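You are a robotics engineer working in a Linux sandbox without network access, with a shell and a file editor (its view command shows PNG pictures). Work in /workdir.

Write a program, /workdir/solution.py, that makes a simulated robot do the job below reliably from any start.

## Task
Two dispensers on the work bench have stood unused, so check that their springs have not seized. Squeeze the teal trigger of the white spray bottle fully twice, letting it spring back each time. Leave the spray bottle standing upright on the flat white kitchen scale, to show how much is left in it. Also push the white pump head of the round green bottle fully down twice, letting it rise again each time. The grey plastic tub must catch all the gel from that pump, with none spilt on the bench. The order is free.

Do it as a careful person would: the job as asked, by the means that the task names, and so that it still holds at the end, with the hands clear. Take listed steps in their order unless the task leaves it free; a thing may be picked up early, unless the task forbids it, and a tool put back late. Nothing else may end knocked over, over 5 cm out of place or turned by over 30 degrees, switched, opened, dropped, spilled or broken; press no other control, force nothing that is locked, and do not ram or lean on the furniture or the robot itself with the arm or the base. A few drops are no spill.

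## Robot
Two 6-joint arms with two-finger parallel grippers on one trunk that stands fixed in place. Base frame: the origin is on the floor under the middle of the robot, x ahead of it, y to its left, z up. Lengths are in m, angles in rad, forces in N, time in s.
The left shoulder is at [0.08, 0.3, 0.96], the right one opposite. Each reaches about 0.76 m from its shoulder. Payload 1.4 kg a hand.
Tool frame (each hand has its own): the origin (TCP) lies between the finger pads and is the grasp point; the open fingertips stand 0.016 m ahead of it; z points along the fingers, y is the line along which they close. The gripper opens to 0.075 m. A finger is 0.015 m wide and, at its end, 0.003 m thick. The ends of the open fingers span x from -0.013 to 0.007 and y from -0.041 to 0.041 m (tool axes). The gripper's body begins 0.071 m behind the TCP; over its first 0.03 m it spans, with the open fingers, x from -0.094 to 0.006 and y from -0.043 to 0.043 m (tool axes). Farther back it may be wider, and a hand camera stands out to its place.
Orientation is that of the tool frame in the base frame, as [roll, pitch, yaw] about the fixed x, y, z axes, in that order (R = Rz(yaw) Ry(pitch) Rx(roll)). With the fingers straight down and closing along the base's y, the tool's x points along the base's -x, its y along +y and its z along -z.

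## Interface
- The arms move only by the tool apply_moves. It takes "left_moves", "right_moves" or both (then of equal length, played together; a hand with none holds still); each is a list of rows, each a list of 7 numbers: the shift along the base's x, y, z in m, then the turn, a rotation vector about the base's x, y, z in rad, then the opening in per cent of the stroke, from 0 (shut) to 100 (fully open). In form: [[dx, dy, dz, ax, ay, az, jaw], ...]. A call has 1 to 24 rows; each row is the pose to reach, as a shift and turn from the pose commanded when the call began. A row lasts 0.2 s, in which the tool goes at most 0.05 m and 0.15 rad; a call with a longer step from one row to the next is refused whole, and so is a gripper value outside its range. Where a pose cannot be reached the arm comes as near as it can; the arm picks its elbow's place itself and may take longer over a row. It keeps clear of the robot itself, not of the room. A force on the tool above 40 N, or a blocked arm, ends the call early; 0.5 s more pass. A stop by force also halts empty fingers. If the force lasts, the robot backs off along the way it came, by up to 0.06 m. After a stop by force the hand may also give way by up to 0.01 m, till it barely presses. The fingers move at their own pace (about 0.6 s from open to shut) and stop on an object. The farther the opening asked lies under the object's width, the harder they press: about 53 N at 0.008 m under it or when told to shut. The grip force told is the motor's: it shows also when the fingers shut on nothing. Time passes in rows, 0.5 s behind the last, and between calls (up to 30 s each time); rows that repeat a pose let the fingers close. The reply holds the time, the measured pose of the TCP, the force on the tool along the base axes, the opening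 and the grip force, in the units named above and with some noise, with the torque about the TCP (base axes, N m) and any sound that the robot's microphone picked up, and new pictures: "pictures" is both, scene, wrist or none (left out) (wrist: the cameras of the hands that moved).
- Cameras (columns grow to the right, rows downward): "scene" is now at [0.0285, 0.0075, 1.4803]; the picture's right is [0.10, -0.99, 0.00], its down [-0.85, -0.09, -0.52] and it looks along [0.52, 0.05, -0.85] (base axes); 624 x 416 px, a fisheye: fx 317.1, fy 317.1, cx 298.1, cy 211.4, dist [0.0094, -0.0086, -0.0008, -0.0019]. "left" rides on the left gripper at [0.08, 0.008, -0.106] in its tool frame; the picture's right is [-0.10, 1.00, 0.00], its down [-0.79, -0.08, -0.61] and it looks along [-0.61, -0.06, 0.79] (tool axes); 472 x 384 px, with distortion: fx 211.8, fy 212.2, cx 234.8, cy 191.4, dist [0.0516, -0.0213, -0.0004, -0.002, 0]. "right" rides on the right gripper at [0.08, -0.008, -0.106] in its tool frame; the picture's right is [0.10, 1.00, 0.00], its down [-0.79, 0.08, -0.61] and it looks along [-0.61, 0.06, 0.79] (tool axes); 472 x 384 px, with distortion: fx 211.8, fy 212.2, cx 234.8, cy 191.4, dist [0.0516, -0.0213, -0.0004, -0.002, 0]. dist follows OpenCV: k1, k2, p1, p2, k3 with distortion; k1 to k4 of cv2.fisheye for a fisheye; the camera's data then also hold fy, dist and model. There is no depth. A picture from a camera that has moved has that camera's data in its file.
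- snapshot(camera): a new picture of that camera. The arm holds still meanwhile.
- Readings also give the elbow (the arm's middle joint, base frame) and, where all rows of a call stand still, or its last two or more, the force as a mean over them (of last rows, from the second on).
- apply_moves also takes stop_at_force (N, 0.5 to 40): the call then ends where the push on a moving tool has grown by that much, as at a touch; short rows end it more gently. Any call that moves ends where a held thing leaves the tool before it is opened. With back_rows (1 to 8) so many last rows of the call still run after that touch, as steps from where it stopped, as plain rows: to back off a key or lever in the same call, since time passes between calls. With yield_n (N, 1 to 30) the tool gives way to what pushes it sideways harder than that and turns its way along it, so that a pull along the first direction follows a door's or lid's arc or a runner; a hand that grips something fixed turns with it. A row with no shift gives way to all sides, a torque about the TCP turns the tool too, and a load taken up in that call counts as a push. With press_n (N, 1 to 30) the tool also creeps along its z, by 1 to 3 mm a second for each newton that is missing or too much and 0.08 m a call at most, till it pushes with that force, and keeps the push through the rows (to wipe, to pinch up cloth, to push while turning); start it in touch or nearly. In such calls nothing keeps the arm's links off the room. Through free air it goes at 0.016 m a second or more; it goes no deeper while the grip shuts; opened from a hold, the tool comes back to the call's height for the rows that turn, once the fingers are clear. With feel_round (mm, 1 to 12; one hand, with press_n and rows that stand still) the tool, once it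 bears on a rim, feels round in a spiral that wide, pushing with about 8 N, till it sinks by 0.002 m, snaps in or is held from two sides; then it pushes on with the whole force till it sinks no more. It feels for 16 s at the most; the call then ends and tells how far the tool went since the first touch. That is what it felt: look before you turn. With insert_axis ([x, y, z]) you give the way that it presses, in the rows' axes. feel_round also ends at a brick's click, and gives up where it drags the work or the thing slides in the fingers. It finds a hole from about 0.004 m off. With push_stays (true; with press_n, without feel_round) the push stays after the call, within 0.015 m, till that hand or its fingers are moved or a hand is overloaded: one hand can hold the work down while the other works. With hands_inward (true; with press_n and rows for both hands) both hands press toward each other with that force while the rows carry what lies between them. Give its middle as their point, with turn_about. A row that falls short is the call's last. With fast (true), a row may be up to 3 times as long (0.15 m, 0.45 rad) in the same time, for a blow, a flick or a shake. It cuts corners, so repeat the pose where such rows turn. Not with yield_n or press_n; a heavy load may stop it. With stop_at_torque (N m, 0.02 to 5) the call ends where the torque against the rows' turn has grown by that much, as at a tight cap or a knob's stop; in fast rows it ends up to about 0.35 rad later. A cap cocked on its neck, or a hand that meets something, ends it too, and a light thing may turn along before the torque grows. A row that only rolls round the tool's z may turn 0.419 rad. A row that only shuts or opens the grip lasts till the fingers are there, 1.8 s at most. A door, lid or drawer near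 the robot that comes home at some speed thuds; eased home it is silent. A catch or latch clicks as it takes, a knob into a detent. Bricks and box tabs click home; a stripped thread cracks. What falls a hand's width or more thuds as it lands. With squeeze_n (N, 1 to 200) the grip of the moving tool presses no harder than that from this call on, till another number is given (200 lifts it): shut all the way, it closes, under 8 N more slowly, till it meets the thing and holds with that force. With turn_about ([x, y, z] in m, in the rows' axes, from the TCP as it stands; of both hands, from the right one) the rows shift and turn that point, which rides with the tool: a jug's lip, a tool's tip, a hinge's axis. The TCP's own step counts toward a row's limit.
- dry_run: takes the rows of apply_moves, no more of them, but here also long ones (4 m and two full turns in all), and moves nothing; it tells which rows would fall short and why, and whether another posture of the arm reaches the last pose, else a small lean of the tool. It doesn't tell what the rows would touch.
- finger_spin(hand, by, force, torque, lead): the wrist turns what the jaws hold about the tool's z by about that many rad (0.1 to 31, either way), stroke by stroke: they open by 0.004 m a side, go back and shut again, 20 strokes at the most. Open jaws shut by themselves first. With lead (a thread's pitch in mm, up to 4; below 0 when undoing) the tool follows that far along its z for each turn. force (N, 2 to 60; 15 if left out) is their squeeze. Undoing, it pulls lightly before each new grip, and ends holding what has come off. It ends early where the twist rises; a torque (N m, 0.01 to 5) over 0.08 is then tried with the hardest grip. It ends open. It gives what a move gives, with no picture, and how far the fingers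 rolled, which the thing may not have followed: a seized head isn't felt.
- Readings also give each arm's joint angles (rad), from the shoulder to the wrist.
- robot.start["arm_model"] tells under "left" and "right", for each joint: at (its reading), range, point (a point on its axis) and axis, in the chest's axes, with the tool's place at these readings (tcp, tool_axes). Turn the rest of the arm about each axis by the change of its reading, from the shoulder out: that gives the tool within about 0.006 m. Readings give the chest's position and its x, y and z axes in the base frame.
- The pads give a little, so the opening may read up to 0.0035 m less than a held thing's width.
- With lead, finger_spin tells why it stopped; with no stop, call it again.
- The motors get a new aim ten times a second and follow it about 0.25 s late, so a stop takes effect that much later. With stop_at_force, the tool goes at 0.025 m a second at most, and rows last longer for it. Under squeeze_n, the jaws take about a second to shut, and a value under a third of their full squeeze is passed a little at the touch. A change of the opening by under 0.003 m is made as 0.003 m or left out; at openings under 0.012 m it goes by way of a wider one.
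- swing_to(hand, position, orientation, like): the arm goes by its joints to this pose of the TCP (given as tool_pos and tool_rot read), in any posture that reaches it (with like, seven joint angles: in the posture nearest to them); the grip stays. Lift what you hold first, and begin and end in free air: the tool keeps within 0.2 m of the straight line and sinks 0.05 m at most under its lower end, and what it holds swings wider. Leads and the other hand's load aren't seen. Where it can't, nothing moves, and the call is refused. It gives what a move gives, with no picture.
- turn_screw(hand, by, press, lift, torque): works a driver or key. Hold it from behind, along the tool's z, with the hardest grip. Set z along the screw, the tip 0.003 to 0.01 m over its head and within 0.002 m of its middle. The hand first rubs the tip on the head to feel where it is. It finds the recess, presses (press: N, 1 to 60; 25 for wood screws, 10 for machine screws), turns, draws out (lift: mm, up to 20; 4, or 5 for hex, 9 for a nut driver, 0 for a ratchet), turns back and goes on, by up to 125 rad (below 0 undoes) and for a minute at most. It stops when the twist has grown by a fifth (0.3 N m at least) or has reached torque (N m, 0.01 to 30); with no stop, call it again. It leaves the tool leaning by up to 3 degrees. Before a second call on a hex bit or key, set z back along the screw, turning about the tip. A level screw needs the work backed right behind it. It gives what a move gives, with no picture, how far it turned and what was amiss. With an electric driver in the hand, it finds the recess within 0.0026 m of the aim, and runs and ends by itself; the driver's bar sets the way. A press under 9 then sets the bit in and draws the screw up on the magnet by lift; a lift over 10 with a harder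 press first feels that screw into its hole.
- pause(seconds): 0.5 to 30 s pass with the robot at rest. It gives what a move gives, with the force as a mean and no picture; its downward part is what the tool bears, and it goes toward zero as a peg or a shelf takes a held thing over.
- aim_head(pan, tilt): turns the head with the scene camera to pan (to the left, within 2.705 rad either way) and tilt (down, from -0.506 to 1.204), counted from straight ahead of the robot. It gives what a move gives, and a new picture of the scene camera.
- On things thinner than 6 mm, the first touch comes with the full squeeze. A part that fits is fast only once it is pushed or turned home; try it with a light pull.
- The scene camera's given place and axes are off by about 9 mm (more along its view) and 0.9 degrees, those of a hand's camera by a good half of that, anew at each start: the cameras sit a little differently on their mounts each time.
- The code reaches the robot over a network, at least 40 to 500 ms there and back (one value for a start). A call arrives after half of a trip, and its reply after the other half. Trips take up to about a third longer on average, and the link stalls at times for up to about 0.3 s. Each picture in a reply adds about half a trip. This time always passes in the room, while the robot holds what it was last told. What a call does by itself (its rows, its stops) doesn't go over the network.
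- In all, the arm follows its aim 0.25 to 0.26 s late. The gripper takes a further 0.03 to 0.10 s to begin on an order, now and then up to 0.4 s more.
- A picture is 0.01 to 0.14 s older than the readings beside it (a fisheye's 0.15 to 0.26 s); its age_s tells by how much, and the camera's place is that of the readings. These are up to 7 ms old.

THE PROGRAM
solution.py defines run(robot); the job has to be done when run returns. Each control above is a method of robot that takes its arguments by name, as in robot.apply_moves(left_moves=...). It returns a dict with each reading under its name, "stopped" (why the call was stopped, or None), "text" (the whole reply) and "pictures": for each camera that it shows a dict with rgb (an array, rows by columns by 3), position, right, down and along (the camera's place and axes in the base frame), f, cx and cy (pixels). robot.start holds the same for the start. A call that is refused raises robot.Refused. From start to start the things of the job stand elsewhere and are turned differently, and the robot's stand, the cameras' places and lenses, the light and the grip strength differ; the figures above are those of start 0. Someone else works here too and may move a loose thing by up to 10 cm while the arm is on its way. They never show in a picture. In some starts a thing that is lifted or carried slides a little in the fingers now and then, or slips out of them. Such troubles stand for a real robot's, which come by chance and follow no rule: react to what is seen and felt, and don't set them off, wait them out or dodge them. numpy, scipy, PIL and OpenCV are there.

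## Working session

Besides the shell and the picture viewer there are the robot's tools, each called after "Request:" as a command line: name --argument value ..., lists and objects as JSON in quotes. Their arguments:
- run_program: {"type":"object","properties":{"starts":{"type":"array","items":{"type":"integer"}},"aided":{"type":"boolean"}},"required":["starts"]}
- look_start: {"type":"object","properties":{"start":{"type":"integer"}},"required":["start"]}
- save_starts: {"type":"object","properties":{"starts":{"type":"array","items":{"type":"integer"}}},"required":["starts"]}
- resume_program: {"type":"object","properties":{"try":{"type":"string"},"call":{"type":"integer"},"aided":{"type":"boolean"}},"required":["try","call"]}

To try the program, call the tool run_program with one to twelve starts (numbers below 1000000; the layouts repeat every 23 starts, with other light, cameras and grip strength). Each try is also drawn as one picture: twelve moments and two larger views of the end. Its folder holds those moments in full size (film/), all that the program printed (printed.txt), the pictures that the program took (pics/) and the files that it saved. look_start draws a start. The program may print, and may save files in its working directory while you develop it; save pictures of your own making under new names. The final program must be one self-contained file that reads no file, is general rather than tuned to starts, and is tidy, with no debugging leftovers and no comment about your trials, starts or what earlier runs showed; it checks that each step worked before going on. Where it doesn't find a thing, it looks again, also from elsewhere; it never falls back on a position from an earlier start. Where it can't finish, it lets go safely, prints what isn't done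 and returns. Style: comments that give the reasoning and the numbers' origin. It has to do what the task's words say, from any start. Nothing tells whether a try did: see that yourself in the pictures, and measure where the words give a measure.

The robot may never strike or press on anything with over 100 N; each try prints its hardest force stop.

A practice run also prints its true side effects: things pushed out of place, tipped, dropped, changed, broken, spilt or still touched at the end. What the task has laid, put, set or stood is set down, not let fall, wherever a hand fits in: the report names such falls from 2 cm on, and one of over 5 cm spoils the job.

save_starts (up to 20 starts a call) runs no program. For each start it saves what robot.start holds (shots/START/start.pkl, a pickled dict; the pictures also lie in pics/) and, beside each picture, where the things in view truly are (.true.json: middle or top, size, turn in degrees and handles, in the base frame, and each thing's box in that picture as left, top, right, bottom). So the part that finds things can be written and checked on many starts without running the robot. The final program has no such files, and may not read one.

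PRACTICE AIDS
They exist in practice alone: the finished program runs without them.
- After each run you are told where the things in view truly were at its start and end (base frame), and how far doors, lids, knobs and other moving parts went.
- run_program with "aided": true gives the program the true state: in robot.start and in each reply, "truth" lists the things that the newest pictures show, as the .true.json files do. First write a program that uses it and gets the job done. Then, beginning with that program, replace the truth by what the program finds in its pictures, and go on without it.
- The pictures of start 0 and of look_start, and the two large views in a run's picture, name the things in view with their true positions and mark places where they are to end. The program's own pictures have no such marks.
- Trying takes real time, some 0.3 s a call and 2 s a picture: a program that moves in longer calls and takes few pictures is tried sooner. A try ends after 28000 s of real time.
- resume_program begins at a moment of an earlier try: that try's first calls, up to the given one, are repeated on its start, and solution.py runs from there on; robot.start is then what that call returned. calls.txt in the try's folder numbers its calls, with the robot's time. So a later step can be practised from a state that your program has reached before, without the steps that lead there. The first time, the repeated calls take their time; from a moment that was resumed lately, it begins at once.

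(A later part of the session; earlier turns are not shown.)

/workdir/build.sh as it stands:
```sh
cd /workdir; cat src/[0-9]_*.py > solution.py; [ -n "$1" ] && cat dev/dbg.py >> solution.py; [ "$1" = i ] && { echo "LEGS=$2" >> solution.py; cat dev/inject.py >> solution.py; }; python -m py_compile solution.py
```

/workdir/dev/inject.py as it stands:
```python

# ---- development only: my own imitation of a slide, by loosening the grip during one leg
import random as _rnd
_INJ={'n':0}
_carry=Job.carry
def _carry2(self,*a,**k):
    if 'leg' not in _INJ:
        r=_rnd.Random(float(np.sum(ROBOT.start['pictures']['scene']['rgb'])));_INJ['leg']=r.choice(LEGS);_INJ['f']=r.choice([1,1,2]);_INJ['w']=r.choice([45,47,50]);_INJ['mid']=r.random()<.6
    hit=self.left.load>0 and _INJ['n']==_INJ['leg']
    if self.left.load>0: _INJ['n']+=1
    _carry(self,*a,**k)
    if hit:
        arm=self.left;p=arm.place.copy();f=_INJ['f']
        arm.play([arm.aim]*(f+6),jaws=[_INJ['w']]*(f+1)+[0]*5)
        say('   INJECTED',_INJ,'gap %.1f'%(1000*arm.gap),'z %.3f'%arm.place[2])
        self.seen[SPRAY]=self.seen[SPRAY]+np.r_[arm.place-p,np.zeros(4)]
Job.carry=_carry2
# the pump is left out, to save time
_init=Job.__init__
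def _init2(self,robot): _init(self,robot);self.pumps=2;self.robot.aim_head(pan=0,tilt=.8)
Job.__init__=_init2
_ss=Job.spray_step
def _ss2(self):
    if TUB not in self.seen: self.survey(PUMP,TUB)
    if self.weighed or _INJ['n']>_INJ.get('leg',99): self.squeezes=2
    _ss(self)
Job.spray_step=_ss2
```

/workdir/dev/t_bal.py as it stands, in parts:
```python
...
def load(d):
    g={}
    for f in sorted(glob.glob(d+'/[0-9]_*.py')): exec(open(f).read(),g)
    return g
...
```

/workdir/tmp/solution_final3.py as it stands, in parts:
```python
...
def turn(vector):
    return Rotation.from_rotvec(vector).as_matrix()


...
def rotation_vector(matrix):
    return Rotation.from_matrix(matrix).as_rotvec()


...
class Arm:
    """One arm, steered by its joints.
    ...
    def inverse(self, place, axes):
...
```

```bash
cd /workdir && sh build.sh && cmp solution.py tmp/solution_final3.py && python sum.py 050; cut -c1-230 runs/050_start480/trace.txt; cut -c1-230 runs/050_start481/trace.txt
```

```text
050_start480 calls 63 low {'pump': 0.88} | pumps 2
  pump 0.97/1.00@114 0.25/0.27@147 | 0.98/1.00@115 0.96/1.00@127 |
   
   !! 32 49.0 SETBACK in sight the right hand does not see the pump bottle where it was [0. 0.]
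 
   !! 34 52.4 forget right
 
   !! 38 60.3 forget right

050_start481 calls 50 low {'pump': 0.8} | pumps 2
  pump 0.98/1.00@113 | 0.98/1.00@113 0.99/1.00@127 |
   
   !! 25 35.7 forget right
 
   !! 25 35.7 SETBACK in pump the right arm was stopped: stopped in row 3 (right hand): the arm was blocked (hand on something outside); the commanded pose is now the measured one []
 
   !! 29 44.0 forget right

  0   0.0   forget left
  0   0.0   forget right
  3   2.4 mount left [-7.2  1.8  3. ] [1.]
  7   9.8 mount right [-3.4 -1.3  5.4] [1.]
 10  16.1 scene [-0.84 -0.86] 
            pump  true [ 0.57  -0.15   1.004] yaw 0 tilt 0 | off [-2 -5  5 16  3  4] trav 0.00/-0.00 
            tub true [ 0.57 -0.2   0.96] yaw 0 tilt 0 | off [-7 -3 13  7  2  0] trav 0.00/0.00
 12  26.1   sight pump  [0.92 0.91] true [ 0.57  -0.15   1.004] yaw 0 tilt 0 | off [ 11   1 -12  -4   1  62] trav 0.00/-0.00 tcp [-34.2 -49.  268.2] gap 0.0  lag 0.003
 15  29.2   sight pump  [0.92 0.93] true [ 0.57  -0.15   1.004] yaw 0 tilt 0 | off [ 14  -2 -11 -19  -1  60] trav 0.00/-0.00 tcp [ -7.6  -1.4 216. ] gap 0.0  lag 0.006
 18  31.9   sight pump  [0.91 0.93] true [ 0.57  -0.15   1.004] yaw 0 tilt 0 | off [ 14  -2 -11 -20  -5  60] trav -0.00/-0.00 tcp [ -3.9  -4.4 208.2] gap 0.0  lag 0.008
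 21  34.6   sight pump  [0.94 0.94] true [ 0.57  -0.15   1.004] yaw 0 tilt 0 | off [ 14  -2 -10 -20  -4  60] trav -0.00/-0.00 tcp [ -2.   -4.4 214.6] gap 0.0  lag 0.008
 22  34.6 scene [0.82 0.92] 
            pump  true [ 0.57  -0.15   1.004] yaw 0 tilt 0 | off [-4 -4  6  7  4  9] trav 0.00/-0.00 
            tub true [ 0.57 -0.2   0.96] yaw 0 tilt 0 | off [-7 -3 12  4  1 -3] trav 0.00/0.00
 22  34.6    over tub 0.036
 24  38.1   sight pump  [0.91 0.92] true [ 0.57  -0.15   1.004] yaw 0 tilt 0 | off [ 15  -2 -11 -22  -1  62] trav 0.69/0.71 tcp [ -2.5  -4.6 181.1] gap 0.0  lag 0.056
 26  40.8   sight pump  [0.9  0.94] true [ 0.57  -0.15   1.004] yaw 0 tilt 0 | off [ 14  -2 -14 -23   5  71] trav 0.97/1.00 tcp [ -2.   -4.1 177.3] gap 0.0  lag 0.114
 28  42.9   sight pump  [0.92 0.92] true [ 0.57  -0.15   1.004] yaw 0 tilt 0 | off [ 16  -1 -10 -24  -3  60] trav 0.25/0.27 tcp [ -3.6  -4.9 187.1] gap 0.0  lag 0.147
 32  49.0 SETBACK in sight the right hand does not see the pump bottle where it was [0. 0.]
 34  52.4   forget right
 38  60.3   forget right
 40  61.6 scene [0.83 0.84] 
            pump  true [ 0.57  -0.15   1.004] yaw 0 tilt 0 | off [-4 -4  7  8  5 13] trav 0.00/-0.00 
            tub true [ 0.57 -0.2   0.96] yaw 0 tilt 0 | off [-8 -3 14  7  6  1] trav 0.00/0.00
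 43  68.5   sight pump  [0.91 0.91] true [ 0.57  -0.15   1.004] yaw 0 tilt 0 | off [ 11   1 -12  -4   1  61] trav 0.00/-0.00 tcp [-34.8 -48.7 272.9] gap 0.0  lag 0.007
 46  71.7   sight pump  [0.91 0.9 ] true [ 0.57  -0.15   1.004] yaw 0 tilt 0 | off [ 14   0 -11 -11  -2  61] trav 0.00/-0.00 tcp [ -7.4  -4.3 213.6] gap 0.0  lag 0.007
 49  74.4   sight pump  [0.93 0.93] true [ 0.57  -0.15   1.004] yaw 0 tilt 0 | off [ 14   0 -11 -14  -3  61] trav -0.00/-0.00 tcp [ -4.4  -4.3 213.8] gap 0.0  lag 0.007
 50  74.4 scene [0.77 0.92] 
            pump  true [ 0.57  -0.15   1.004] yaw 0 tilt 0 | off [-4 -4  7  7  4 13] trav 0.00/-0.00 
            tub true [ 0.57 -0.2   0.96] yaw 0 tilt 0 | off [-7 -3 13  4  2 -1] trav 0.00/0.00
 50  74.4    over tub 0.036
 52  77.8   sight pump  [0.88 0.85] true [ 0.57  -0.15   1.004] yaw 0 tilt 0 | off [ 15   0 -11 -20  -1  63] trav 0.79/0.82 tcp [ -1.6  -3.6 180. ] gap 0.0  lag 0.063
 54  80.3   sight pump  [0.86 0.89] true [ 0.57  -0.15   1.004] yaw 0 tilt 0 | off [ 13   0 -14 -19   4  70] trav 0.98/1.00 tcp [ -1.1  -3.2 177.5] gap 0.0  lag 0.115
 56  82.3   sight pump  [0.88 0.89] true [ 0.57  -0.15   1.004] yaw 0 tilt 0 | off [ 13   0 -19 -18   9  76] trav 0.96/1.00 tcp [ -0.4  -2.8 177.4] gap 0.0  lag 0.127
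 60  87.7   sight pump  [0.92 0.92] true [ 0.57  -0.15   1.004] yaw 0 tilt 0 | off [ 14   0 -10 -13  -5  60] trav 0.00/-0.00 tcp [ -3.9  -3.4 209.6] gap 0.0  lag 0.004
 63  90.3   sight pump  [0.92 0.92] true [ 0.57  -0.15   1.004] yaw 0 tilt 0 | off [ 14   0 -10  -9  -5  61] trav -0.00/-0.00 tcp [ -4.2  -3.3 213.7] gap 0.0  lag 0.008
 63  90.3 == pump returned
  0   0.0   forget left
  0   0.0   forget right
  3   2.2 mount left [ 1.4 -1.4 -7.3] [0.94]
  6   6.8 mount right [-6.6 -5.   4.8] [0.76]
  9  12.0 mount right [-6.6 -5.   4.8] [0.73]
 11  13.6 scene [-0.88 -0.84] 
            pump  true [ 0.57  -0.15   1.004] yaw 0 tilt 0 | off [11 20  0  7  4  1] trav 0.00/-0.00 
            tub true [ 0.57 -0.2   0.96] yaw 0 tilt 0 | off [10 22  5 10  5 -5] trav 0.00/0.00
 14  24.4   sight pump  [0.85 0.86] true [ 0.57  -0.15   1.004] yaw 0 tilt 0 | off [ -4  -5  -3  15 -11  35] trav 0.00/-0.00 tcp [  1.8 -22.3 258.1] gap 0.0  lag 0.006
 16  26.0   sight pump  [0.92 0.92] true [ 0.57  -0.15   1.004] yaw 0 tilt 0 | off [-3 -5 -2 13 -8 36] trav 0.00/-0.00 tcp [ -5.6  -3.9 212.4] gap 0.0  lag 0.006
 19  28.3   sight pump  [0.93 0.93] true [ 0.57  -0.15   1.004] yaw 0 tilt 0 | off [-3 -5 -2 11 -8 37] trav -0.00/-0.00 tcp [ -3.9  -3.9 215.1] gap 0.0  lag 0.004
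 20  28.3 scene [0.82 0.89] 
            pump  true [ 0.57  -0.15   1.004] yaw 0 tilt 0 | off [12 20  0  8  8  3] trav 0.00/-0.00 
            tub true [ 0.57 -0.2   0.96] yaw 0 tilt 0 | off [ 10  22   5   8  -2 -14] trav 0.00/0.00
 20  28.3    over tub 0.035
 22  31.3   sight pump  [0.86 0.86] true [ 0.57  -0.15   1.004] yaw 0 tilt 0 | off [-2 -6 -4 10 -8 37] trav 0.71/0.72 tcp [ -1.3  -3.9 182.4] gap 0.0  lag 0.057
 24  33.7   sight pump  [0.79 0.8 ] true [ 0.57  -0.15   1.004] yaw 0 tilt 0 | off [-2 -7 -9  9 -4 44] trav 0.98/1.00 tcp [ -0.9  -3.5 178.7] gap 0.0  lag 0.113
 25  35.7   forget right
 25  35.7 SETBACK in pump the right arm was stopped: stopped in row 3 (right hand): the arm was blocked (hand on something outside); the commanded pose is now the measured one []
 29  44.0   forget right
 31  45.1 scene [0.88 0.88] 
            pump  true [ 0.57  -0.15   1.004] yaw 0 tilt 0 | off [12 20  0 10 16  3] trav 0.00/-0.00 
            tub true [ 0.57 -0.2   0.96] yaw 0 tilt 0 | off [10 22  5 11  7 -9] trav 0.00/0.00
 34  51.8   sight pump  [0.83 0.83] true [ 0.57  -0.15   1.004] yaw 0 tilt 0 | off [ -4  -6  -3  15 -11  35] trav 0.00/-0.00 tcp [  3.  -22.4 257.7] gap 0.0  lag 0.006
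 37  54.3   sight pump  [0.92 0.92] true [ 0.57  -0.15   1.004] yaw 0 tilt 0 | off [-3 -6 -2  9 -9 36] trav 0.01/-0.00 tcp [ -4.9  -4.  214.2] gap 0.0  lag 0.005
 38  54.3 scene [0.82 0.89] 
            pump  true [ 0.57  -0.15   1.004] yaw 0 tilt 0 | off [12 20  0 20 16  3] trav 0.00/-0.00 
            tub true [ 0.57 -0.2   0.96] yaw 0 tilt 0 | off [ 10  22   5   8   0 -12] trav 0.00/0.00
 38  54.3    over tub 0.035
 40  57.3   sight pump  [0.87 0.87] true [ 0.57  -0.15   1.004] yaw 0 tilt 0 | off [-2 -6 -4  9 -8 37] trav 0.72/0.72 tcp [ -3.4  -4.1 182. ] gap 0.0  lag 0.058
 42  59.7   sight pump  [0.85 0.89] true [ 0.57  -0.15   1.004] yaw 0 tilt 0 | off [-2 -7 -9  7 -2 44] trav 0.98/1.00 tcp [ -3.   -3.4 178.4] gap 0.0  lag 0.113
 44  61.5   sight pump  [0.75 0.84] true [ 0.57  -0.15   1.004] yaw 0 tilt 0 | off [ -2  -7 -14   3  -3  62] trav 0.99/1.00 tcp [ -3.4  -3.5 178.3] gap 0.0  lag 0.127
 48  66.5   sight pump  [0.9  0.89] true [ 0.57  -0.15   1.004] yaw 0 tilt 0 | off [-3 -7 -1  2 -6 34] trav 0.00/-0.00 tcp [ -2.2  -2.8 208.3] gap 0.0  lag 0.007
 50  67.9   sight pump  [0.93 0.93] true [ 0.57  -0.15   1.004] yaw 0 tilt 0 | off [-2 -7 -1  4 -7 35] trav 0.00/-0.00 tcp [ -3.9  -2.8 214.7] gap 0.0  lag 0.006
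 50  67.9 == pump returned
```

```bash
cd /workdir && python - <<'E'
import pickle,numpy as np
np.set_printoptions(suppress=True,linewidth=220,precision=3)
L=pickle.load(open('runs/050_start480/log.pkl','rb'))
for e in L:
    if e['kind']=='move' and 22<=e['n']<=39:
        r=e['res'];print(e['n'],len(e['rows']),'last',np.array(e['rows'][-1]),'\n    pos',np.array(r['right_tool_pos']),'q',np.array(r['right_joint angles']),'F',r['right_ft_force'],r['stopped']);print('    ',r['text'][:300].replace('\n',' / '))
E
```

```text
23 7 last [-0.002  0.001 -0.098  0.001  0.144  0.083  0.   ] 
    pos [ 0.586 -0.156  1.036] q [-0.052  0.866  0.     1.302 -0.506  0.18   1.529] F [-4.2, 0.0, 11.9] None
     clock: 38.1 / left_tool_pos: [0.3609, 0.3306, 1.1292] / left_tool_rot: [-3.133, 1.064, -3.135] / left_ft_force: [-0.9, 0.1, -2.5] / left_mean force: [-0.59, -0.63, -1.77] / left_torque: [-0.01, -0.01, 0.05] / left_finger_gap: 0.075 / left_grasp_force: 0.1 / left_joint angles: [-0.176, -0.546, 0.0, 1.953, 0.675, 1.4
25 6 last [-0.008  0.001 -0.065 -0.01   0.137 -0.016  0.   ] 
    pos [ 0.585 -0.156  1.028] q [-0.052  0.883  0.     1.306 -0.534  0.171  1.532] F [-4.5, 0.4, 24.9] None
     clock: 40.8 / left_tool_pos: [0.3609, 0.3306, 1.1293] / left_tool_rot: [-3.133, 1.064, -3.135] / left_ft_force: [-0.4, 0.3, -1.7] / left_mean force: [-0.66, -0.65, -1.56] / left_torque: [-0.03, 0.01, 0.04] / left_finger_gap: 0.075 / left_grasp_force: 0.0 / left_joint angles: [-0.176, -0.546, 0.0, 1.953, 0.675, 1.41
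27 3 last [-0.004  0.    -0.019 -0.004  0.043 -0.004  0.   ] 
    pos [ 0.585 -0.156  1.024] q [-0.052  0.89   0.     1.304 -0.52   0.169  1.527] F [-2.9, 0.2, 27.3] None
     clock: 42.9 / left_tool_pos: [0.3609, 0.3306, 1.1294] / left_tool_rot: [-3.133, 1.067, -3.135] / left_ft_force: [-0.3, -1.2, -1.0] / left_mean force: [-1.01, -0.66, -1.35] / left_torque: [-0.02, 0.0, 0.0] / left_finger_gap: 0.075 / left_grasp_force: 0.1 / left_joint angles: [-0.176, -0.546, 0.0, 1.953, 0.675, 1.414
29 10 last [ 0.014 -0.001  0.182  0.02  -0.314  0.039  0.   ] 
    pos [ 0.602 -0.157  1.201] q [-0.051  1.028  0.     0.497 -0.412  0.148  1.799] F [-2.1, 1.8, 0.1] None
     clock: 47.0 / left_tool_pos: [0.3609, 0.3305, 1.1294] / left_tool_rot: [-3.133, 1.067, -3.135] / left_ft_force: [-0.6, 0.2, -0.2] / left_torque: [-0.01, -0.02, 0.02] / left_finger_gap: 0.075 / left_grasp_force: 0.1 / left_joint angles: [-0.175, -0.546, 0.0, 1.953, 0.675, 1.414, -0.082] / left_elbow: [-0.0552, 0.279
30 2 last [-0.    -0.001 -0.003 -0.001 -0.01  -0.107  0.   ] 
    pos [ 0.598 -0.156  1.199] q [-0.052  0.833  0.     0.817 -0.37   0.227  1.593] F [6.6, -0.2, 0.7] None
     clock: 48.1 / left_tool_pos: [0.3609, 0.3305, 1.1294] / left_tool_rot: [-3.133, 1.067, -3.135] / left_ft_force: [-0.1, -0.6, -0.2] / left_torque: [-0.02, -0.04, 0.0] / left_finger_gap: 0.075 / left_grasp_force: 0.1 / left_joint angles: [-0.175, -0.546, 0.0, 1.953, 0.675, 1.414, -0.082] / left_elbow: [-0.0552, 0.279
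31 1 last [-0.003  0.001 -0.009  0.001  0.022 -0.001  0.   ] 
    pos [ 0.593 -0.156  1.194] q [-0.052  0.791  0.     0.902 -0.386  0.227  1.59 ] F [-11.9, 0.3, -4.8] None
     clock: 49.0 / left_tool_pos: [0.3609, 0.3305, 1.1294] / left_tool_rot: [-3.133, 1.067, -3.135] / left_ft_force: [0.1, -1.6, 1.0] / left_torque: [0.0, -0.03, 0.02] / left_finger_gap: 0.075 / left_grasp_force: 0.1 / left_joint angles: [-0.175, -0.546, 0.0, 1.953, 0.675, 1.414, -0.082] / left_elbow: [-0.0552, 0.2799, 
33 8 last [ 0.013 -0.001  0.113 -0.011 -0.271  0.033  0.   ] 
    pos [ 0.609 -0.156  1.226] q [-0.052  1.066  0.     0.279 -0.124  0.23   1.606] F [3.7, -1.4, -1.0] None
     clock: 51.0 / left_tool_pos: [0.3609, 0.3306, 1.1294] / left_tool_rot: [-3.133, 1.067, -3.135] / left_ft_force: [0.8, 0.2, 0.0] / left_torque: [0.02, 0.02, 0.0] / left_finger_gap: 0.075 / left_grasp_force: 0.0 / left_joint angles: [-0.175, -0.546, 0.0, 1.953, 0.675, 1.414, -0.082] / left_elbow: [-0.0552, 0.2799, 1.
34 4 last [ 0.011 -0.032  0.079 -0.023 -0.065 -0.308  0.   ] 
    pos [ 0.591 -0.157  1.267] q [-0.054  0.997  0.     0.265 -0.127  0.253  1.588] F [0.0, 0.5, 1.4] stopped in row 2 (right hand): the arm was blocked; the commanded pose is now the measured one
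     clock: 52.4 / left_tool_pos: [0.3609, 0.3306, 1.1294] / left_tool_rot: [-3.133, 1.067, -3.135] / left_ft_force: [0.0, 0.4, -1.0] / left_torque: [-0.03, -0.01, 0.03] / left_finger_gap: 0.075 / left_grasp_force: 0.1 / left_joint angles: [-0.175, -0.546, 0.0, 1.953, 0.675, 1.414, -0.082] / left_elbow: [-0.0552, 0.2799
35 1 last [0. 0. 0. 0. 0. 0. 0.] 
    pos [ 0.594 -0.157  1.262] q [-0.054  1.002  0.     0.269 -0.119  0.253  1.588] F [-0.9, 0.2, 1.4] None
     clock: 53.4 / left_tool_pos: [0.3609, 0.3306, 1.1294] / left_tool_rot: [-3.133, 1.067, -3.135] / left_ft_force: [0.3, 0.6, 0.3] / left_mean force: [-0.15, -0.55, 0.07] / left_torque: [-0.01, 0.0, 0.01] / left_finger_gap: 0.075 / left_grasp_force: 0.0 / left_joint angles: [-0.175, -0.546, 0.0, 1.953, 0.675, 1.414, -
36 5 last [-0.006 -0.031  0.043  0.002  0.02  -0.36   0.   ] 
    pos [ 0.594 -0.186  1.294] q [-0.096  0.578  0.     0.831 -0.026  0.55   1.375] F [5.4, -0.1, 2.5] None
     clock: 55.1 / left_tool_pos: [0.3609, 0.3305, 1.1294] / left_tool_rot: [-3.133, 1.067, -3.135] / left_ft_force: [-0.6, -0.1, -0.8] / left_torque: [-0.01, -0.02, 0.02] / left_finger_gap: 0.075 / left_grasp_force: 0.1 / left_joint angles: [-0.175, -0.546, 0.0, 1.953, 0.675, 1.414, -0.082] / left_elbow: [-0.0552, 0.27
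37 18 last [-0.232 -0.144 -0.173 -1.324 -0.059 -0.549  0.   ] 
    pos [ 0.365 -0.332  1.124] q [-0.169 -0.553  0.     1.993  0.625  1.442 -0.045] F [2.2, -0.9, 3.1] None
     clock: 59.4 / left_tool_pos: [0.3609, 0.3306, 1.1294] / left_tool_rot: [-3.133, 1.067, -3.135] / left_ft_force: [-0.3, 0.1, 0.5] / left_torque: [0.02, 0.01, -0.02] / left_finger_gap: 0.075 / left_grasp_force: 0.0 / left_joint angles: [-0.175, -0.546, 0.0, 1.953, 0.675, 1.414, -0.082] / left_elbow: [-0.0552, 0.2799,
38 1 last [-0.002  0.004  0.008 -0.008 -0.005  0.034  0.   ] 
    pos [ 0.361 -0.33   1.124] q [-0.169 -0.555  0.     1.983  0.653  1.422 -0.068] F [1.3, 0.5, -0.7] None
     clock: 60.3 / left_tool_pos: [0.3609, 0.3306, 1.1294] / left_tool_rot: [-3.133, 1.067, -3.135] / left_ft_force: [0.6, 0.1, 0.9] / left_torque: [0.03, 0.0, -0.01] / left_finger_gap: 0.075 / left_grasp_force: 0.0 / left_joint angles: [-0.175, -0.546, 0.0, 1.953, 0.675, 1.414, -0.082] / left_elbow: [-0.0552, 0.2799, 1
```

View /workdir/runs/050_start480/film.png

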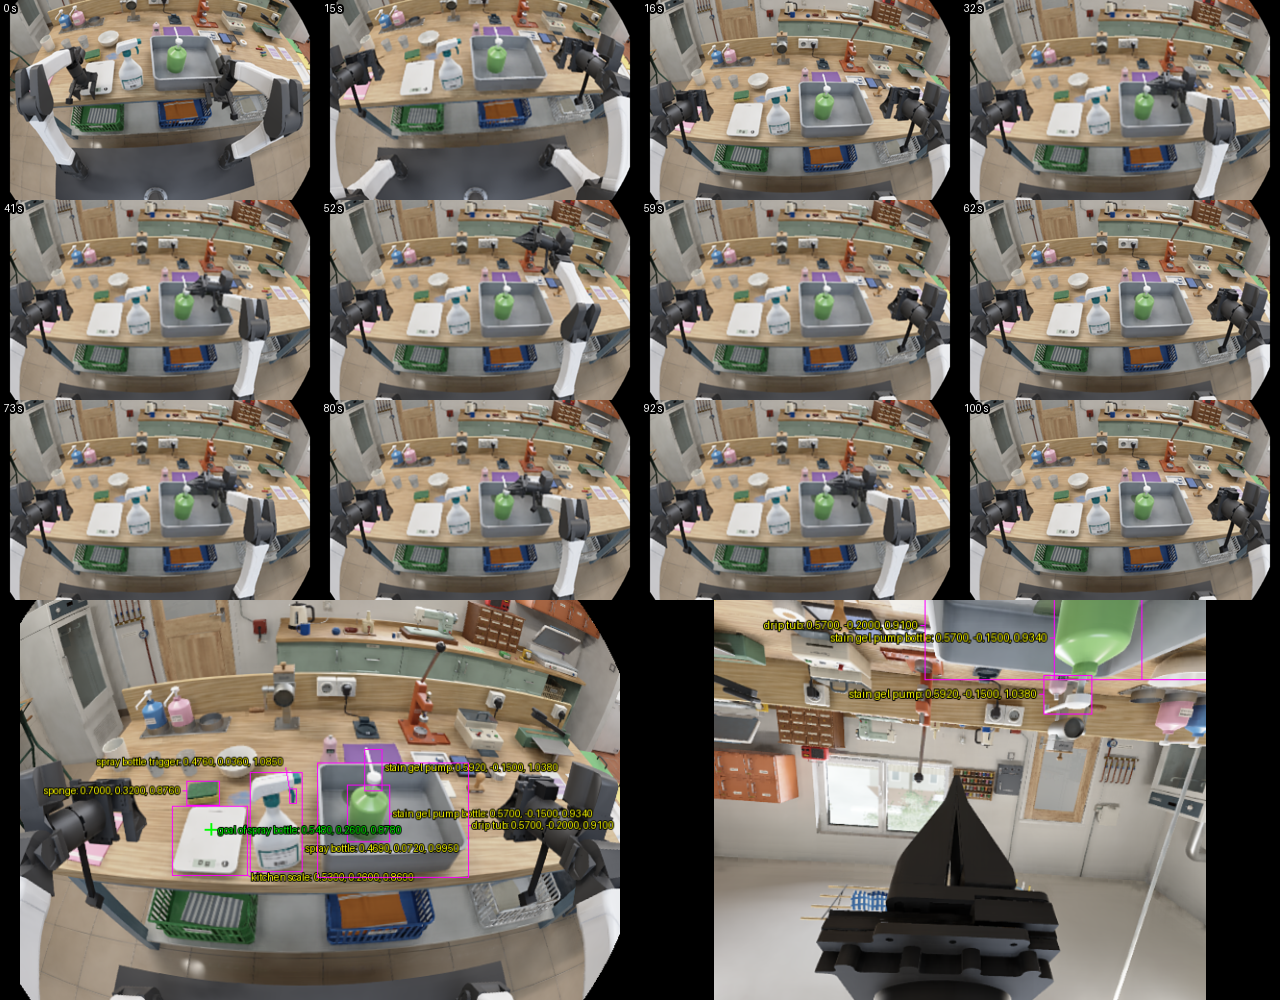

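```bash
cd /workdir && python - <<'E'
import pickle,numpy as np,glob,collections,re
L=pickle.load(open('runs/050_start480/log.pkl','rb'))
for e in L:
    if e['kind']=='move' and e['n'] in (25,27,29,34):
        r=e['res'];print(e['n'],{k:v for k,v in r.items() if not k.startswith(('left','right','chest','head')) and k!='text'});print('   ',' / '.join(l for l in r['text'].split('\n') if not l.startswith('left')))
E
```

```text
25 {'stopped': None, 'clock': 40.8}
    clock: 40.8 / right_tool_pos: [0.5851, -0.1557, 1.0281] / right_tool_rot: [1.585, -0.042, 2.918] / right_ft_force: [-4.5, 0.4, 24.9] / right_mean force: [-3.9, 0.51, 24.81] / right_torque: [-0.19, 0.02, -0.39] / right_finger_gap: 0.0 / right_grasp_force: 35.3 / right_joint angles: [-0.052, 0.883, 0.0, 1.306, -0.534, 0.171, 1.532] / right_elbow: [0.2842, -0.312, 1.128] / right joints allow a turn about the tool's z of: [0.524, -3.491] / chest position: [-0.0005, 0.0, 0.9601] / chest axes: [[1.0, 0.0, 0.0006], [0.0, 1.0, -0.0001], [-0.0006, 0.0001, 1.0]] / head pan, tilt: [0.0, 0.799]
27 {'stopped': None, 'clock': 42.9}
    clock: 42.9 / right_tool_pos: [0.5854, -0.1558, 1.0239] / right_tool_rot: [1.588, -0.059, 2.92] / right_ft_force: [-2.9, 0.2, 27.3] / right_mean force: [-2.88, 0.41, 27.28] / right_torque: [-0.19, 0.04, -0.38] / right_finger_gap: 0.0 / right_grasp_force: 34.7 / right_joint angles: [-0.052, 0.89, 0.0, 1.304, -0.52, 0.169, 1.527] / right_elbow: [0.2851, -0.3119, 1.1261] / right joints allow a turn about the tool's z of: [0.698, -3.491] / chest position: [-0.0005, 0.0, 0.9601] / chest axes: [[1.0, 0.0, 0.0006], [0.0, 1.0, -0.0001], [-0.0006, 0.0001, 1.0]] / head pan, tilt: [0.0, 0.799]
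29 {'stopped': None, 'clock': 47.0}
    clock: 47.0 / right_tool_pos: [0.6021, -0.1566, 1.2009] / right_tool_rot: [1.505, 0.223, 2.943] / right_ft_force: [-2.1, 1.8, 0.1] / right_torque: [0.0, -0.02, -0.08] / right_finger_gap: 0.0 / right_grasp_force: 35.5 / right_joint angles: [-0.051, 1.028, 0.0, 0.497, -0.412, 0.148, 1.799] / right_elbow: [0.306, -0.312, 1.096] / right joints allow a turn about the tool's z of: [0.175, -3.84] / chest position: [0.0, -0.0001, 0.9601] / chest axes: [[1.0, 0.0, 0.0], [0.0, 1.0, 0.0], [0.0, 0.0, 1.0]] / head pan, tilt: [0.0, 0.799]
34 {'stopped': 'stopped in row 2 (right hand): the arm was blocked; the commanded pose is now the measured one', 'clock': 52.4, 'stops so far': 1, 'stopped in row 2 (right hand)': 'the arm was blocked; the commanded pose is now the measured one'}
    clock: 52.4 / right_tool_pos: [0.5911, -0.1566, 1.2666] / right_tool_rot: [1.455, 0.403, 2.812] / right_ft_force: [0.0, 0.5, 1.4] / right_torque: [0.03, -0.12, 0.0] / right_finger_gap: 0.0 / right_grasp_force: 35.3 / right_joint angles: [-0.054, 0.997, 0.0, 0.265, -0.127, 0.253, 1.588] / right_elbow: [0.301, -0.3129, 1.103] / right hand out of reach, approached as far as the arm can: row 1 (row 1: the arm is stretched; short by 0.013 m and 0.035 rad) / right joints allow a turn about the tool's z of: [0.349, -3.491] / chest position: [0.0, -0.0001, 0.9601] / chest axes: [[1.0, 0.0, -0.0001], [0.0, 1.0, 0.0], [0.0001, 0.0, 1.0]] / head pan, tilt: [0.0, 0.799] / stops so far: 1 / stopped in row 2 (right hand): the arm was blocked; the commanded pose is now the measured one
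```

```bash
cd /workdir && python - <<'E'
import pickle,numpy as np,glob,collections,re
C=collections.Counter();ex={}
for f in sorted(glob.glob('runs/*/log.pkl')):
    try:L=pickle.load(open(f,'rb'))
    except Exception as x: continue
    if not isinstance(L,list): continue
    for e in L:
        if isinstance(e,dict) and e.get('kind')=='move' and 'res' in e:
            for l in e['res'].get('text','').split('\n'):
                if not re.match(r'(left_|right_|clock|chest|head)',l):
                    k=re.sub(r'[-0-9.]+','#',l)[:200];C[k]+=1;ex.setdefault(k,[]).append((f.split('/')[1],e['n']))
for k,v in C.most_common(): print(v,k,ex[k][-4:])
E
```

```text
5825 left joints allow a turn about the tool's z of: [#, #] [('050_start480', 5), ('050_start481', 1), ('050_start481', 2), ('050_start481', 4)]
2863 right joints allow a turn about the tool's z of: [#, #] [('050_start481', 51), ('050_start481', 52), ('050_start481', 53), ('050_start481', 54)]
279 stops so far: # [('050_start481', 51), ('050_start481', 52), ('050_start481', 53), ('050_start481', 54)]
162 heard: click [('045_start37', 108), ('045_start37', 114), ('045_start73', 122), ('045_start73', 128)]
54 stops so far: #, the hardest at # N [('026_start54', 123), ('026_start54', 125), ('026_start54', 126), ('026_start54', 127)]
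11 stopped in row # (right hand): the arm was blocked (hand on something outside); the commanded pose is now the measured one [('040_start19', 67), ('040_start96', 53), ('048_start471', 51), ('050_start481', 25)]
2 stopped in row # (left hand): the held thing left the tool; the commanded pose is now the measured one [('033_start86', 47), ('033_start86', 68)]
2 right hand out of reach, approached as far as the arm can: row # (row #: the arm is stretched; short by # m and # rad) [('050_start480', 33), ('050_start480', 34)]
1 stopped in row # (left hand): the arm was blocked; the commanded pose is now the measured one [('016_start1', 218)]
1 stopped in row # (right hand): the force on the tool passed its limit at # N (the readings are from after the stop); the commanded pose is now the measured one [('026_start54', 48)]
1 heard: thud [('032_start86', 101)]
1 stopped in row # (right hand): the arm was blocked; the commanded pose is now the measured one [('050_start480', 34)]
```

```bash
cd /workdir && cat > solution.py <<'E'
def run(robot):
    def show(tag, r):
        print(tag, r.get("stopped"), " / ".join(l for l in r["text"].split("\n") if not l.startswith(("left", "chest", "head"))))
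    show("start", robot.start)
    show("snap", robot.snapshot(camera="right"))
    show("snap", robot.snapshot(camera="right"))
    show("pause", robot.pause(seconds=1))
    show("still", robot.apply_moves(right_moves=[[0, 0, 0, 0, 0, 0, 0]]))
E
sed -n 24,30p runs/050_start480/calls.txt
```

```text
24 38.3 s snapshot
25 40.8 s apply_moves
26 41.0 s snapshot
27 42.9 s apply_moves
28 43.7 s snapshot
29 47.0 s apply_moves
30 48.1 s apply_moves
```

Request:
resume_program --try "050_start480" --call 27

```text
start 480: the program ran to its end; ended at 47 s after 4 calls; force stops 0; side effects: dosing stain was pressed out of turn; dosing stain is still touched; picture: runs/051_start480/film.png
truly, at the start (base frame, m): spray bottle trigger middle [0.476, 0.036, 1.085], turned to -0.0 degrees (shut 0.0, open 20.0); spray bottle middle [0.469, 0.072, 0.995], turned 102.0 degrees; kitchen scale pan top [0.548, 0.26, 0.878], turned -90.0 degrees; stain gel pump middle [0.592, -0.15, 1.038], slid to -0.0 (shut 0.0, open 0.013); kitchen scale middle [0.53, 0.26, 0.869], turned -90.0 degrees; drip tub middle [0.57, -0.2, 0.91], turned 90.0 degrees; sponge middle [0.7, 0.32, 0.876]; stain gel pump bottle middle [0.57, -0.15, 0.934], turned 90.0 degrees; face cloth middle [0.53, 0.679, 0.863], its own corners [[0.621, 0.572, 0.863], [0.638, 0.768, 0.863], [0.442, 0.783, 0.863], [0.422, 0.59, 0.864]], 100% lying open; enamel bowl middle [0.82, 0.23, 0.888], turned 90.0 degrees; docket pad middle [0.72, -0.42, 0.864], turned -90.0 degrees; soap end middle [0.76, 0.06, 0.863], turned 110.0 degrees; dosing cup middle [0.82, 0.4, 0.898], turned -90.0 degrees
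truly, at the end (base frame, m): spray bottle trigger middle [0.476, 0.036, 1.085], turned to -0.0 degrees (shut 0.0, open 20.0); spray bottle middle [0.469, 0.072, 0.995], turned 102.0 degrees; kitchen scale pan top [0.548, 0.26, 0.878], turned -90.0 degrees; stain gel pump middle [0.592, -0.15, 1.034], slid to 0.0035 (shut 0.0, open 0.013); stain gel pump bottle middle [0.57, -0.15, 0.934], turned 90.0 degrees; drip tub middle [0.57, -0.2, 0.91], turned 90.0 degrees; bobble remover switch middle [0.836, -0.07, 0.977], turned to -0.0 degrees (shut 0.0, open 50.0); kitchen scale middle [0.53, 0.26, 0.869], turned -90.0 degrees; bobble remover middle [0.84, -0.07, 0.914], turned -90.0 degrees; soap end middle [0.76, 0.06, 0.863], turned 110.0 degrees; knitted wool mat middle [0.878, -0.228, 0.863], its own corners [[0.969, -0.325, 0.863], [0.961, -0.128, 0.863], [0.792, -0.133, 0.863], [0.8, -0.33, 0.863]], 100% lying open; sponge middle [0.7, 0.32, 0.876]
truly, parts that move: spray bottle trigger turns from 0 (shut) to 20 (open) degrees: -0 at the start, -0 to -0 on the way, -0 at the end; stain gel pump slides from 0 (shut) to 13 (open) mm: -0 at the start, -0 to 13 on the way, 3.5 at the end; bobble remover switch turns from 0 (shut) to 50 (open) degrees: -0 at the start, -0 to -0 on the way, -0 at the end
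start None clock: 42.9 / right_tool_pos: [0.5854, -0.1558, 1.0238] / right_tool_rot: [1.588, -0.059, 2.92] / right_ft_force: [-2.9, 0.0, 27.3] / right_mean force: [-2.63, 0.9, 27.38] / right_torque: [-0.21, 0.06, -0.33] / right_finger_gap: 0.0 / right_grasp_force: 35.0 / right_joint angles: [-0.052, 0.89, 0.0, 1.304, -0.52, 0.169, 1.527] / right_elbow: [0.2853, -0.3119, 1.1259] / right joints allow a turn about the tool's z of: [0.698, -3.491]
snap None taken
snap None taken
pause None clock: 45.9 / right_tool_pos: [0.5857, -0.1553, 1.0423] / right_tool_rot: [1.576, -0.016, 2.92] / right_ft_force: [-0.6, 0.9, 4.2] / right_mean force: [-0.06, -0.07, 3.46] / right_torque: [0.0, -0.03, -0.06] / right_finger_gap: 0.0 / right_grasp_force: 35.1 / right_joint angles: [-0.051, 0.869, 0.0, 1.29, -0.56, 0.171, 1.559] / right_elbow: [0.2809, -0.311, 1.1299]
still None clock: 46.8 / right_tool_pos: [0.5857, -0.1553, 1.0424] / right_tool_rot: [1.576, -0.016, 2.92] / right_ft_force: [0.8, 0.8, 3.8] / right_mean force: [-0.11, 0.07, 3.54] / right_torque: [-0.05, 0.02, -0.09] / right_finger_gap: 0.0 / right_grasp_force: 35.1 / right_joint angles: [-0.051, 0.869, 0.0, 1.29, -0.56, 0.171, 1.559] / right_elbow: [0.2809, -0.311, 1.1299] / right joints allow a turn about the tool's z of: [0.524, -3.491]
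```

```bash
cd /workdir && sh build.sh && cat > dev/blocks.py <<'E'
import pickle,numpy as np,glob,sys,re
sys.path.insert(0,'/workdir')
import importlib.util
sp=importlib.util.spec_from_file_location('s','/workdir/tmp/solution_final3.py');S=importlib.util.module_from_spec(sp);sp.loader.exec_module(S)
from scipy.spatial.transform import Rotation as Ro
np.set_printoptions(suppress=True,linewidth=220,precision=3)
A=S.Arm.__new__(S.Arm);A.shoulder=np.array([.06,-.3,.96])
rows=[]
for f in sorted(glob.glob('/workdir/runs/0[3-9]*/log.pkl')):
    L=pickle.load(open(f,'rb'));cp=None;prev=None
    for e in L:
        if e['kind']!='move' or e['hand']!='right': continue
        r=e['res'];p=np.array(r['right_tool_pos']);R=Ro.from_euler('xyz',r['right_tool_rot']).as_matrix()
        if cp is None: cp,cR=p,R;first=2;prev=(p,R);continue
        last=np.array(e['rows'][-1]);cp=cp+last[:3];cR=S.turn(last[3:6])@cR
        if first: cp,cR=p,R;first-=1
        st=r['stopped'];pp,RR=prev if st else (p,R)
        lag=np.linalg.norm(cp-pp)
        if lag>.1 and .98<pp[2]<1.07 and r['right_tool_pos'][0]>.42:
            q=A.inverse(pp,RR);rows.append((f.split('/')[-2],e['n'],lag,np.linalg.norm(S.rotation_vector(cR@RR.T)),A.inverse(cp,cR)-q,r.get('right_mean force',r['right_ft_force'])[2],bool(st),last[6]))
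        if st: cp,cR=p,R
        prev=(p,R)
for x in sorted(rows,key=lambda x:-x[4][1])[:70]: print(x[0],x[1],'lag %.3f rot %.3f'%x[2:4],x[4],'F %.1f'%x[5],'BLOCK' if x[6] else '',x[7])
print();print('all blocks')
for x in rows:
    if x[6]: print(x[0],x[1],'lag %.3f rot %.3f'%x[2:4],x[4],'F %.1f'%x[5],x[7])
pickle.dump(rows,open('/workdir/tmp/pushes.pkl','wb'))
E
python dev/blocks.py
```

```text
040_start1 32 lag 0.130 rot 0.358 [ 0.004  0.188  0.075  0.202  0.068 -0.118] F 27.0  24.0
040_start1 34 lag 0.130 rot 0.358 [ 0.004  0.188  0.075  0.202  0.068 -0.118] F 26.9 BLOCK 36.0
040_start57 32 lag 0.142 rot 0.330 [ 0.001  0.185  0.083  0.176 -0.014 -0.118] F 25.0  36.0
040_start57 30 lag 0.139 rot 0.325 [ 0.001  0.184  0.069  0.2   -0.01  -0.133] F 24.6  24.0
040_start57 54 lag 0.141 rot 0.324 [-0.002  0.184  0.075  0.199 -0.017 -0.139] F 25.3  36.0
050_start481 25 lag 0.133 rot 0.310 [ 0.005  0.183  0.105  0.157 -0.05  -0.14 ] F 28.8 BLOCK 0.0
041_start43 44 lag 0.129 rot 0.326 [ 0.001  0.182  0.069  0.203 -0.018 -0.133] F 26.0  0.0
040_start57 52 lag 0.139 rot 0.323 [-0.002  0.182  0.08   0.171 -0.02  -0.115] F 24.6  24.0
040_start1 30 lag 0.126 rot 0.344 [ 0.003  0.18   0.075  0.201  0.068 -0.123] F 26.1  12.0
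040_start96 31 lag 0.141 rot 0.315 [ 0.002  0.177  0.102  0.164  0.004 -0.133] F 26.0  36.0
041_start43 30 lag 0.129 rot 0.317 [-0.     0.177  0.075  0.204 -0.012 -0.145] F 26.2  0.0
040_start96 51 lag 0.141 rot 0.330 [ 0.004  0.177  0.107  0.151 -0.006 -0.11 ] F 26.1  36.0
040_start96 53 lag 0.141 rot 0.330 [ 0.004  0.177  0.107  0.151 -0.006 -0.11 ] F 26.2 BLOCK 48.0
040_start57 50 lag 0.135 rot 0.314 [-0.002  0.177  0.073  0.184 -0.019 -0.124] F 24.4  12.0
040_start96 49 lag 0.139 rot 0.324 [ 0.004  0.177  0.108  0.129 -0.008 -0.094] F 25.6  24.0
031_start40 30 lag 0.134 rot 0.385 [-0.003  0.176  0.083  0.242 -0.073 -0.135] F 27.8  12.0
032_start59 45 lag 0.136 rot 0.426 [ 0.004  0.176  0.107  0.254 -0.081 -0.13 ] F 29.6  36.0
036_start102 26 lag 0.139 rot 0.381 [-0.006  0.176  0.104  0.236 -0.099 -0.166] F 29.6  12.0
031_start40 32 lag 0.138 rot 0.399 [-0.002  0.176  0.095  0.241 -0.085 -0.134] F 28.2  24.0
041_start44 22 lag 0.128 rot 0.352 [-0.002  0.176  0.096  0.19  -0.012 -0.115] F 26.9  0.0
040_start57 48 lag 0.131 rot 0.313 [-0.002  0.175  0.066  0.176 -0.015 -0.108] F 23.3  0.0
040_start1 28 lag 0.123 rot 0.333 [ 0.004  0.175  0.072  0.201  0.065 -0.124] F 25.3  0.0
040_start57 26 lag 0.131 rot 0.314 [ 0.001  0.175  0.061  0.195 -0.01  -0.121] F 23.3  0.0
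040_start96 47 lag 0.136 rot 0.322 [ 0.004  0.174  0.097  0.152 -0.005 -0.105] F 25.2  12.0
048_start69 28 lag 0.123 rot 0.323 [ 0.     0.174  0.094  0.19   0.006 -0.139] F 27.7  12.0
040_start57 28 lag 0.136 rot 0.310 [ 0.001  0.174  0.075  0.195 -0.015 -0.139] F 24.4  12.0
048_start57 44 lag 0.135 rot 0.307 [ 0.001  0.174  0.072  0.211 -0.039 -0.156] F 24.8  12.0
041_start41 33 lag 0.125 rot 0.344 [ 0.004  0.174  0.09   0.2   -0.018 -0.125] F 27.3  0.0
048_start19 46 lag 0.133 rot 0.305 [ 0.001  0.173  0.114  0.133 -0.016 -0.119] F 27.7  24.0
032_start85 49 lag 0.139 rot 0.419 [ 0.003  0.173  0.118  0.243 -0.073 -0.132] F 30.1  60.0
031_start40 52 lag 0.139 rot 0.408 [-0.003  0.173  0.105  0.24  -0.097 -0.132] F 29.6  24.0
041_start41 22 lag 0.130 rot 0.352 [ 0.002  0.173  0.097  0.228 -0.008 -0.153] F 28.0  0.0
048_start96 31 lag 0.133 rot 0.294 [ 0.002  0.172  0.085  0.184  0.004 -0.151] F 26.0  12.0
040_start19 39 lag 0.133 rot 0.332 [ 0.003  0.172  0.101  0.169 -0.005 -0.116] F 27.5  24.0
040_start19 41 lag 0.133 rot 0.332 [ 0.003  0.172  0.101  0.169 -0.005 -0.116] F 27.8 BLOCK 36.0
048_start57 42 lag 0.130 rot 0.304 [ 0.001  0.172  0.063  0.204 -0.035 -0.14 ] F 23.6  0.0
032_start59 29 lag 0.132 rot 0.426 [ 0.004  0.172  0.096  0.269 -0.07  -0.127] F 29.0  24.0
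040_start96 29 lag 0.139 rot 0.316 [ 0.002  0.171  0.107  0.155 -0.    -0.123] F 25.4  24.0
048_start96 44 lag 0.133 rot 0.300 [-0.     0.171  0.088  0.19  -0.002 -0.152] F 26.1  12.0
031_start40 50 lag 0.136 rot 0.389 [-0.003  0.17   0.103  0.217 -0.091 -0.123] F 28.7  12.0
036_start102 39 lag 0.137 rot 0.379 [-0.006  0.17   0.114  0.217 -0.108 -0.155] F 29.6  12.0
045_start308 40 lag 0.132 rot 0.353 [ 0.004  0.17   0.097  0.202  0.011 -0.12 ] F 25.6  0.0
036_start102 24 lag 0.134 rot 0.378 [-0.007  0.17   0.1    0.236 -0.101 -0.159] F 28.6  0.0
032_start63 34 lag 0.130 rot 0.386 [ 0.004  0.17   0.091  0.217 -0.086 -0.11 ] F 27.6  0.0
048_start96 29 lag 0.128 rot 0.283 [ 0.002  0.17   0.084  0.153  0.004 -0.127] F 24.3  0.0
040_start96 27 lag 0.136 rot 0.303 [ 0.002  0.169  0.105  0.138 -0.002 -0.114] F 24.6  12.0
032_start59 43 lag 0.131 rot 0.420 [ 0.006  0.169  0.1    0.259 -0.08  -0.126] F 28.8  24.0
048_start57 26 lag 0.130 rot 0.297 [ 0.001  0.169  0.072  0.188 -0.025 -0.136] F 24.0  0.0
048_start1 30 lag 0.124 rot 0.318 [ 0.006  0.169  0.102  0.148  0.034 -0.105] F 26.5  24.0
048_start57 28 lag 0.135 rot 0.301 [ 0.001  0.169  0.083  0.201 -0.029 -0.157] F 25.1  12.0
032_start85 47 lag 0.135 rot 0.410 [ 0.003  0.169  0.108  0.256 -0.068 -0.141] F 29.6  48.0
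045_start308 26 lag 0.132 rot 0.354 [ 0.002  0.169  0.1    0.199  0.008 -0.118] F 25.6  0.0
045_start19 30 lag 0.133 rot 0.337 [ 0.002  0.169  0.104  0.185 -0.007 -0.126] F 27.2  24.0
045_start300 30 lag 0.126 rot 0.329 [ 0.006  0.169  0.116  0.108  0.043 -0.068] F 25.8  0.0
030_start15 35 lag 0.140 rot 0.384 [ 0.003  0.169  0.077  0.23  -0.086 -0.113] F 24.4  36.0
030_start15 37 lag 0.140 rot 0.384 [ 0.003  0.169  0.077  0.23  -0.086 -0.113] F 24.7 BLOCK 48.0
032_start59 27 lag 0.128 rot 0.420 [ 0.004  0.168  0.088  0.272 -0.066 -0.125] F 28.2  12.0
031_start40 28 lag 0.129 rot 0.377 [-0.002  0.168  0.084  0.231 -0.076 -0.125] F 26.7  0.0
031_start63 34 lag 0.130 rot 0.384 [ 0.004  0.168  0.099  0.2   -0.091 -0.102] F 27.2  0.0
041_start104 27 lag 0.123 rot 0.341 [ 0.004  0.167  0.093  0.216  0.017 -0.14 ] F 26.4  0.0
048_start19 44 lag 0.129 rot 0.302 [ 0.001  0.167  0.095  0.189 -0.011 -0.153] F 27.1  12.0
045_start250 35 lag 0.131 rot 0.338 [ 0.     0.167  0.105  0.17  -0.013 -0.11 ] F 26.0  0.0
045_start19 28 lag 0.129 rot 0.335 [ 0.002  0.166  0.095  0.189 -0.003 -0.121] F 26.6  12.0
048_start19 28 lag 0.129 rot 0.299 [ 0.003  0.166  0.101  0.17  -0.001 -0.141] F 27.3  12.0
045_start19 47 lag 0.132 rot 0.337 [ 0.001  0.166  0.107  0.183 -0.003 -0.123] F 26.6  24.0
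041_start43 42 lag 0.116 rot 0.295 [ 0.001  0.166  0.054  0.193 -0.012 -0.122] F 23.4  0.0
036_start102 37 lag 0.133 rot 0.366 [-0.006  0.166  0.107  0.214 -0.104 -0.153] F 29.0  0.0
040_start96 45 lag 0.131 rot 0.310 [ 0.004  0.166  0.104  0.126 -0.01  -0.089] F 24.0  0.0
045_start19 45 lag 0.130 rot 0.332 [ 0.002  0.166  0.107  0.157 -0.004 -0.102] F 26.0  12.0
032_start85 45 lag 0.131 rot 0.400 [ 0.002  0.165  0.103  0.245 -0.063 -0.13 ] F 28.5  36.0

all blocks
030_start15 37 lag 0.140 rot 0.384 [ 0.003  0.169  0.077  0.23  -0.086 -0.113] F 24.7 48.0
030_start15 63 lag 0.116 rot 0.293 [ 0.002  0.1    0.136  0.143 -0.071 -0.106] F 25.0 48.0
040_start1 34 lag 0.130 rot 0.358 [ 0.004  0.188  0.075  0.202  0.068 -0.118] F 26.9 36.0
040_start1 63 lag 0.105 rot 0.309 [-0.004  0.117  0.155  0.036  0.047 -0.002] F 28.0 48.0
040_start19 41 lag 0.133 rot 0.332 [ 0.003  0.172  0.101  0.169 -0.005 -0.116] F 27.8 36.0
040_start19 67 lag 0.110 rot 0.274 [ 0.003  0.115  0.138  0.1    0.004 -0.082] F 28.1 48.0
040_start96 53 lag 0.141 rot 0.330 [ 0.004  0.177  0.107  0.151 -0.006 -0.11 ] F 26.2 48.0
048_start471 51 lag 0.136 rot 0.337 [-0.003  0.15   0.109  0.242 -0.008 -0.169] F 25.6 48.0
050_start481 25 lag 0.133 rot 0.310 [ 0.005  0.183  0.105  0.157 -0.05  -0.14 ] F 28.8 0.0
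```

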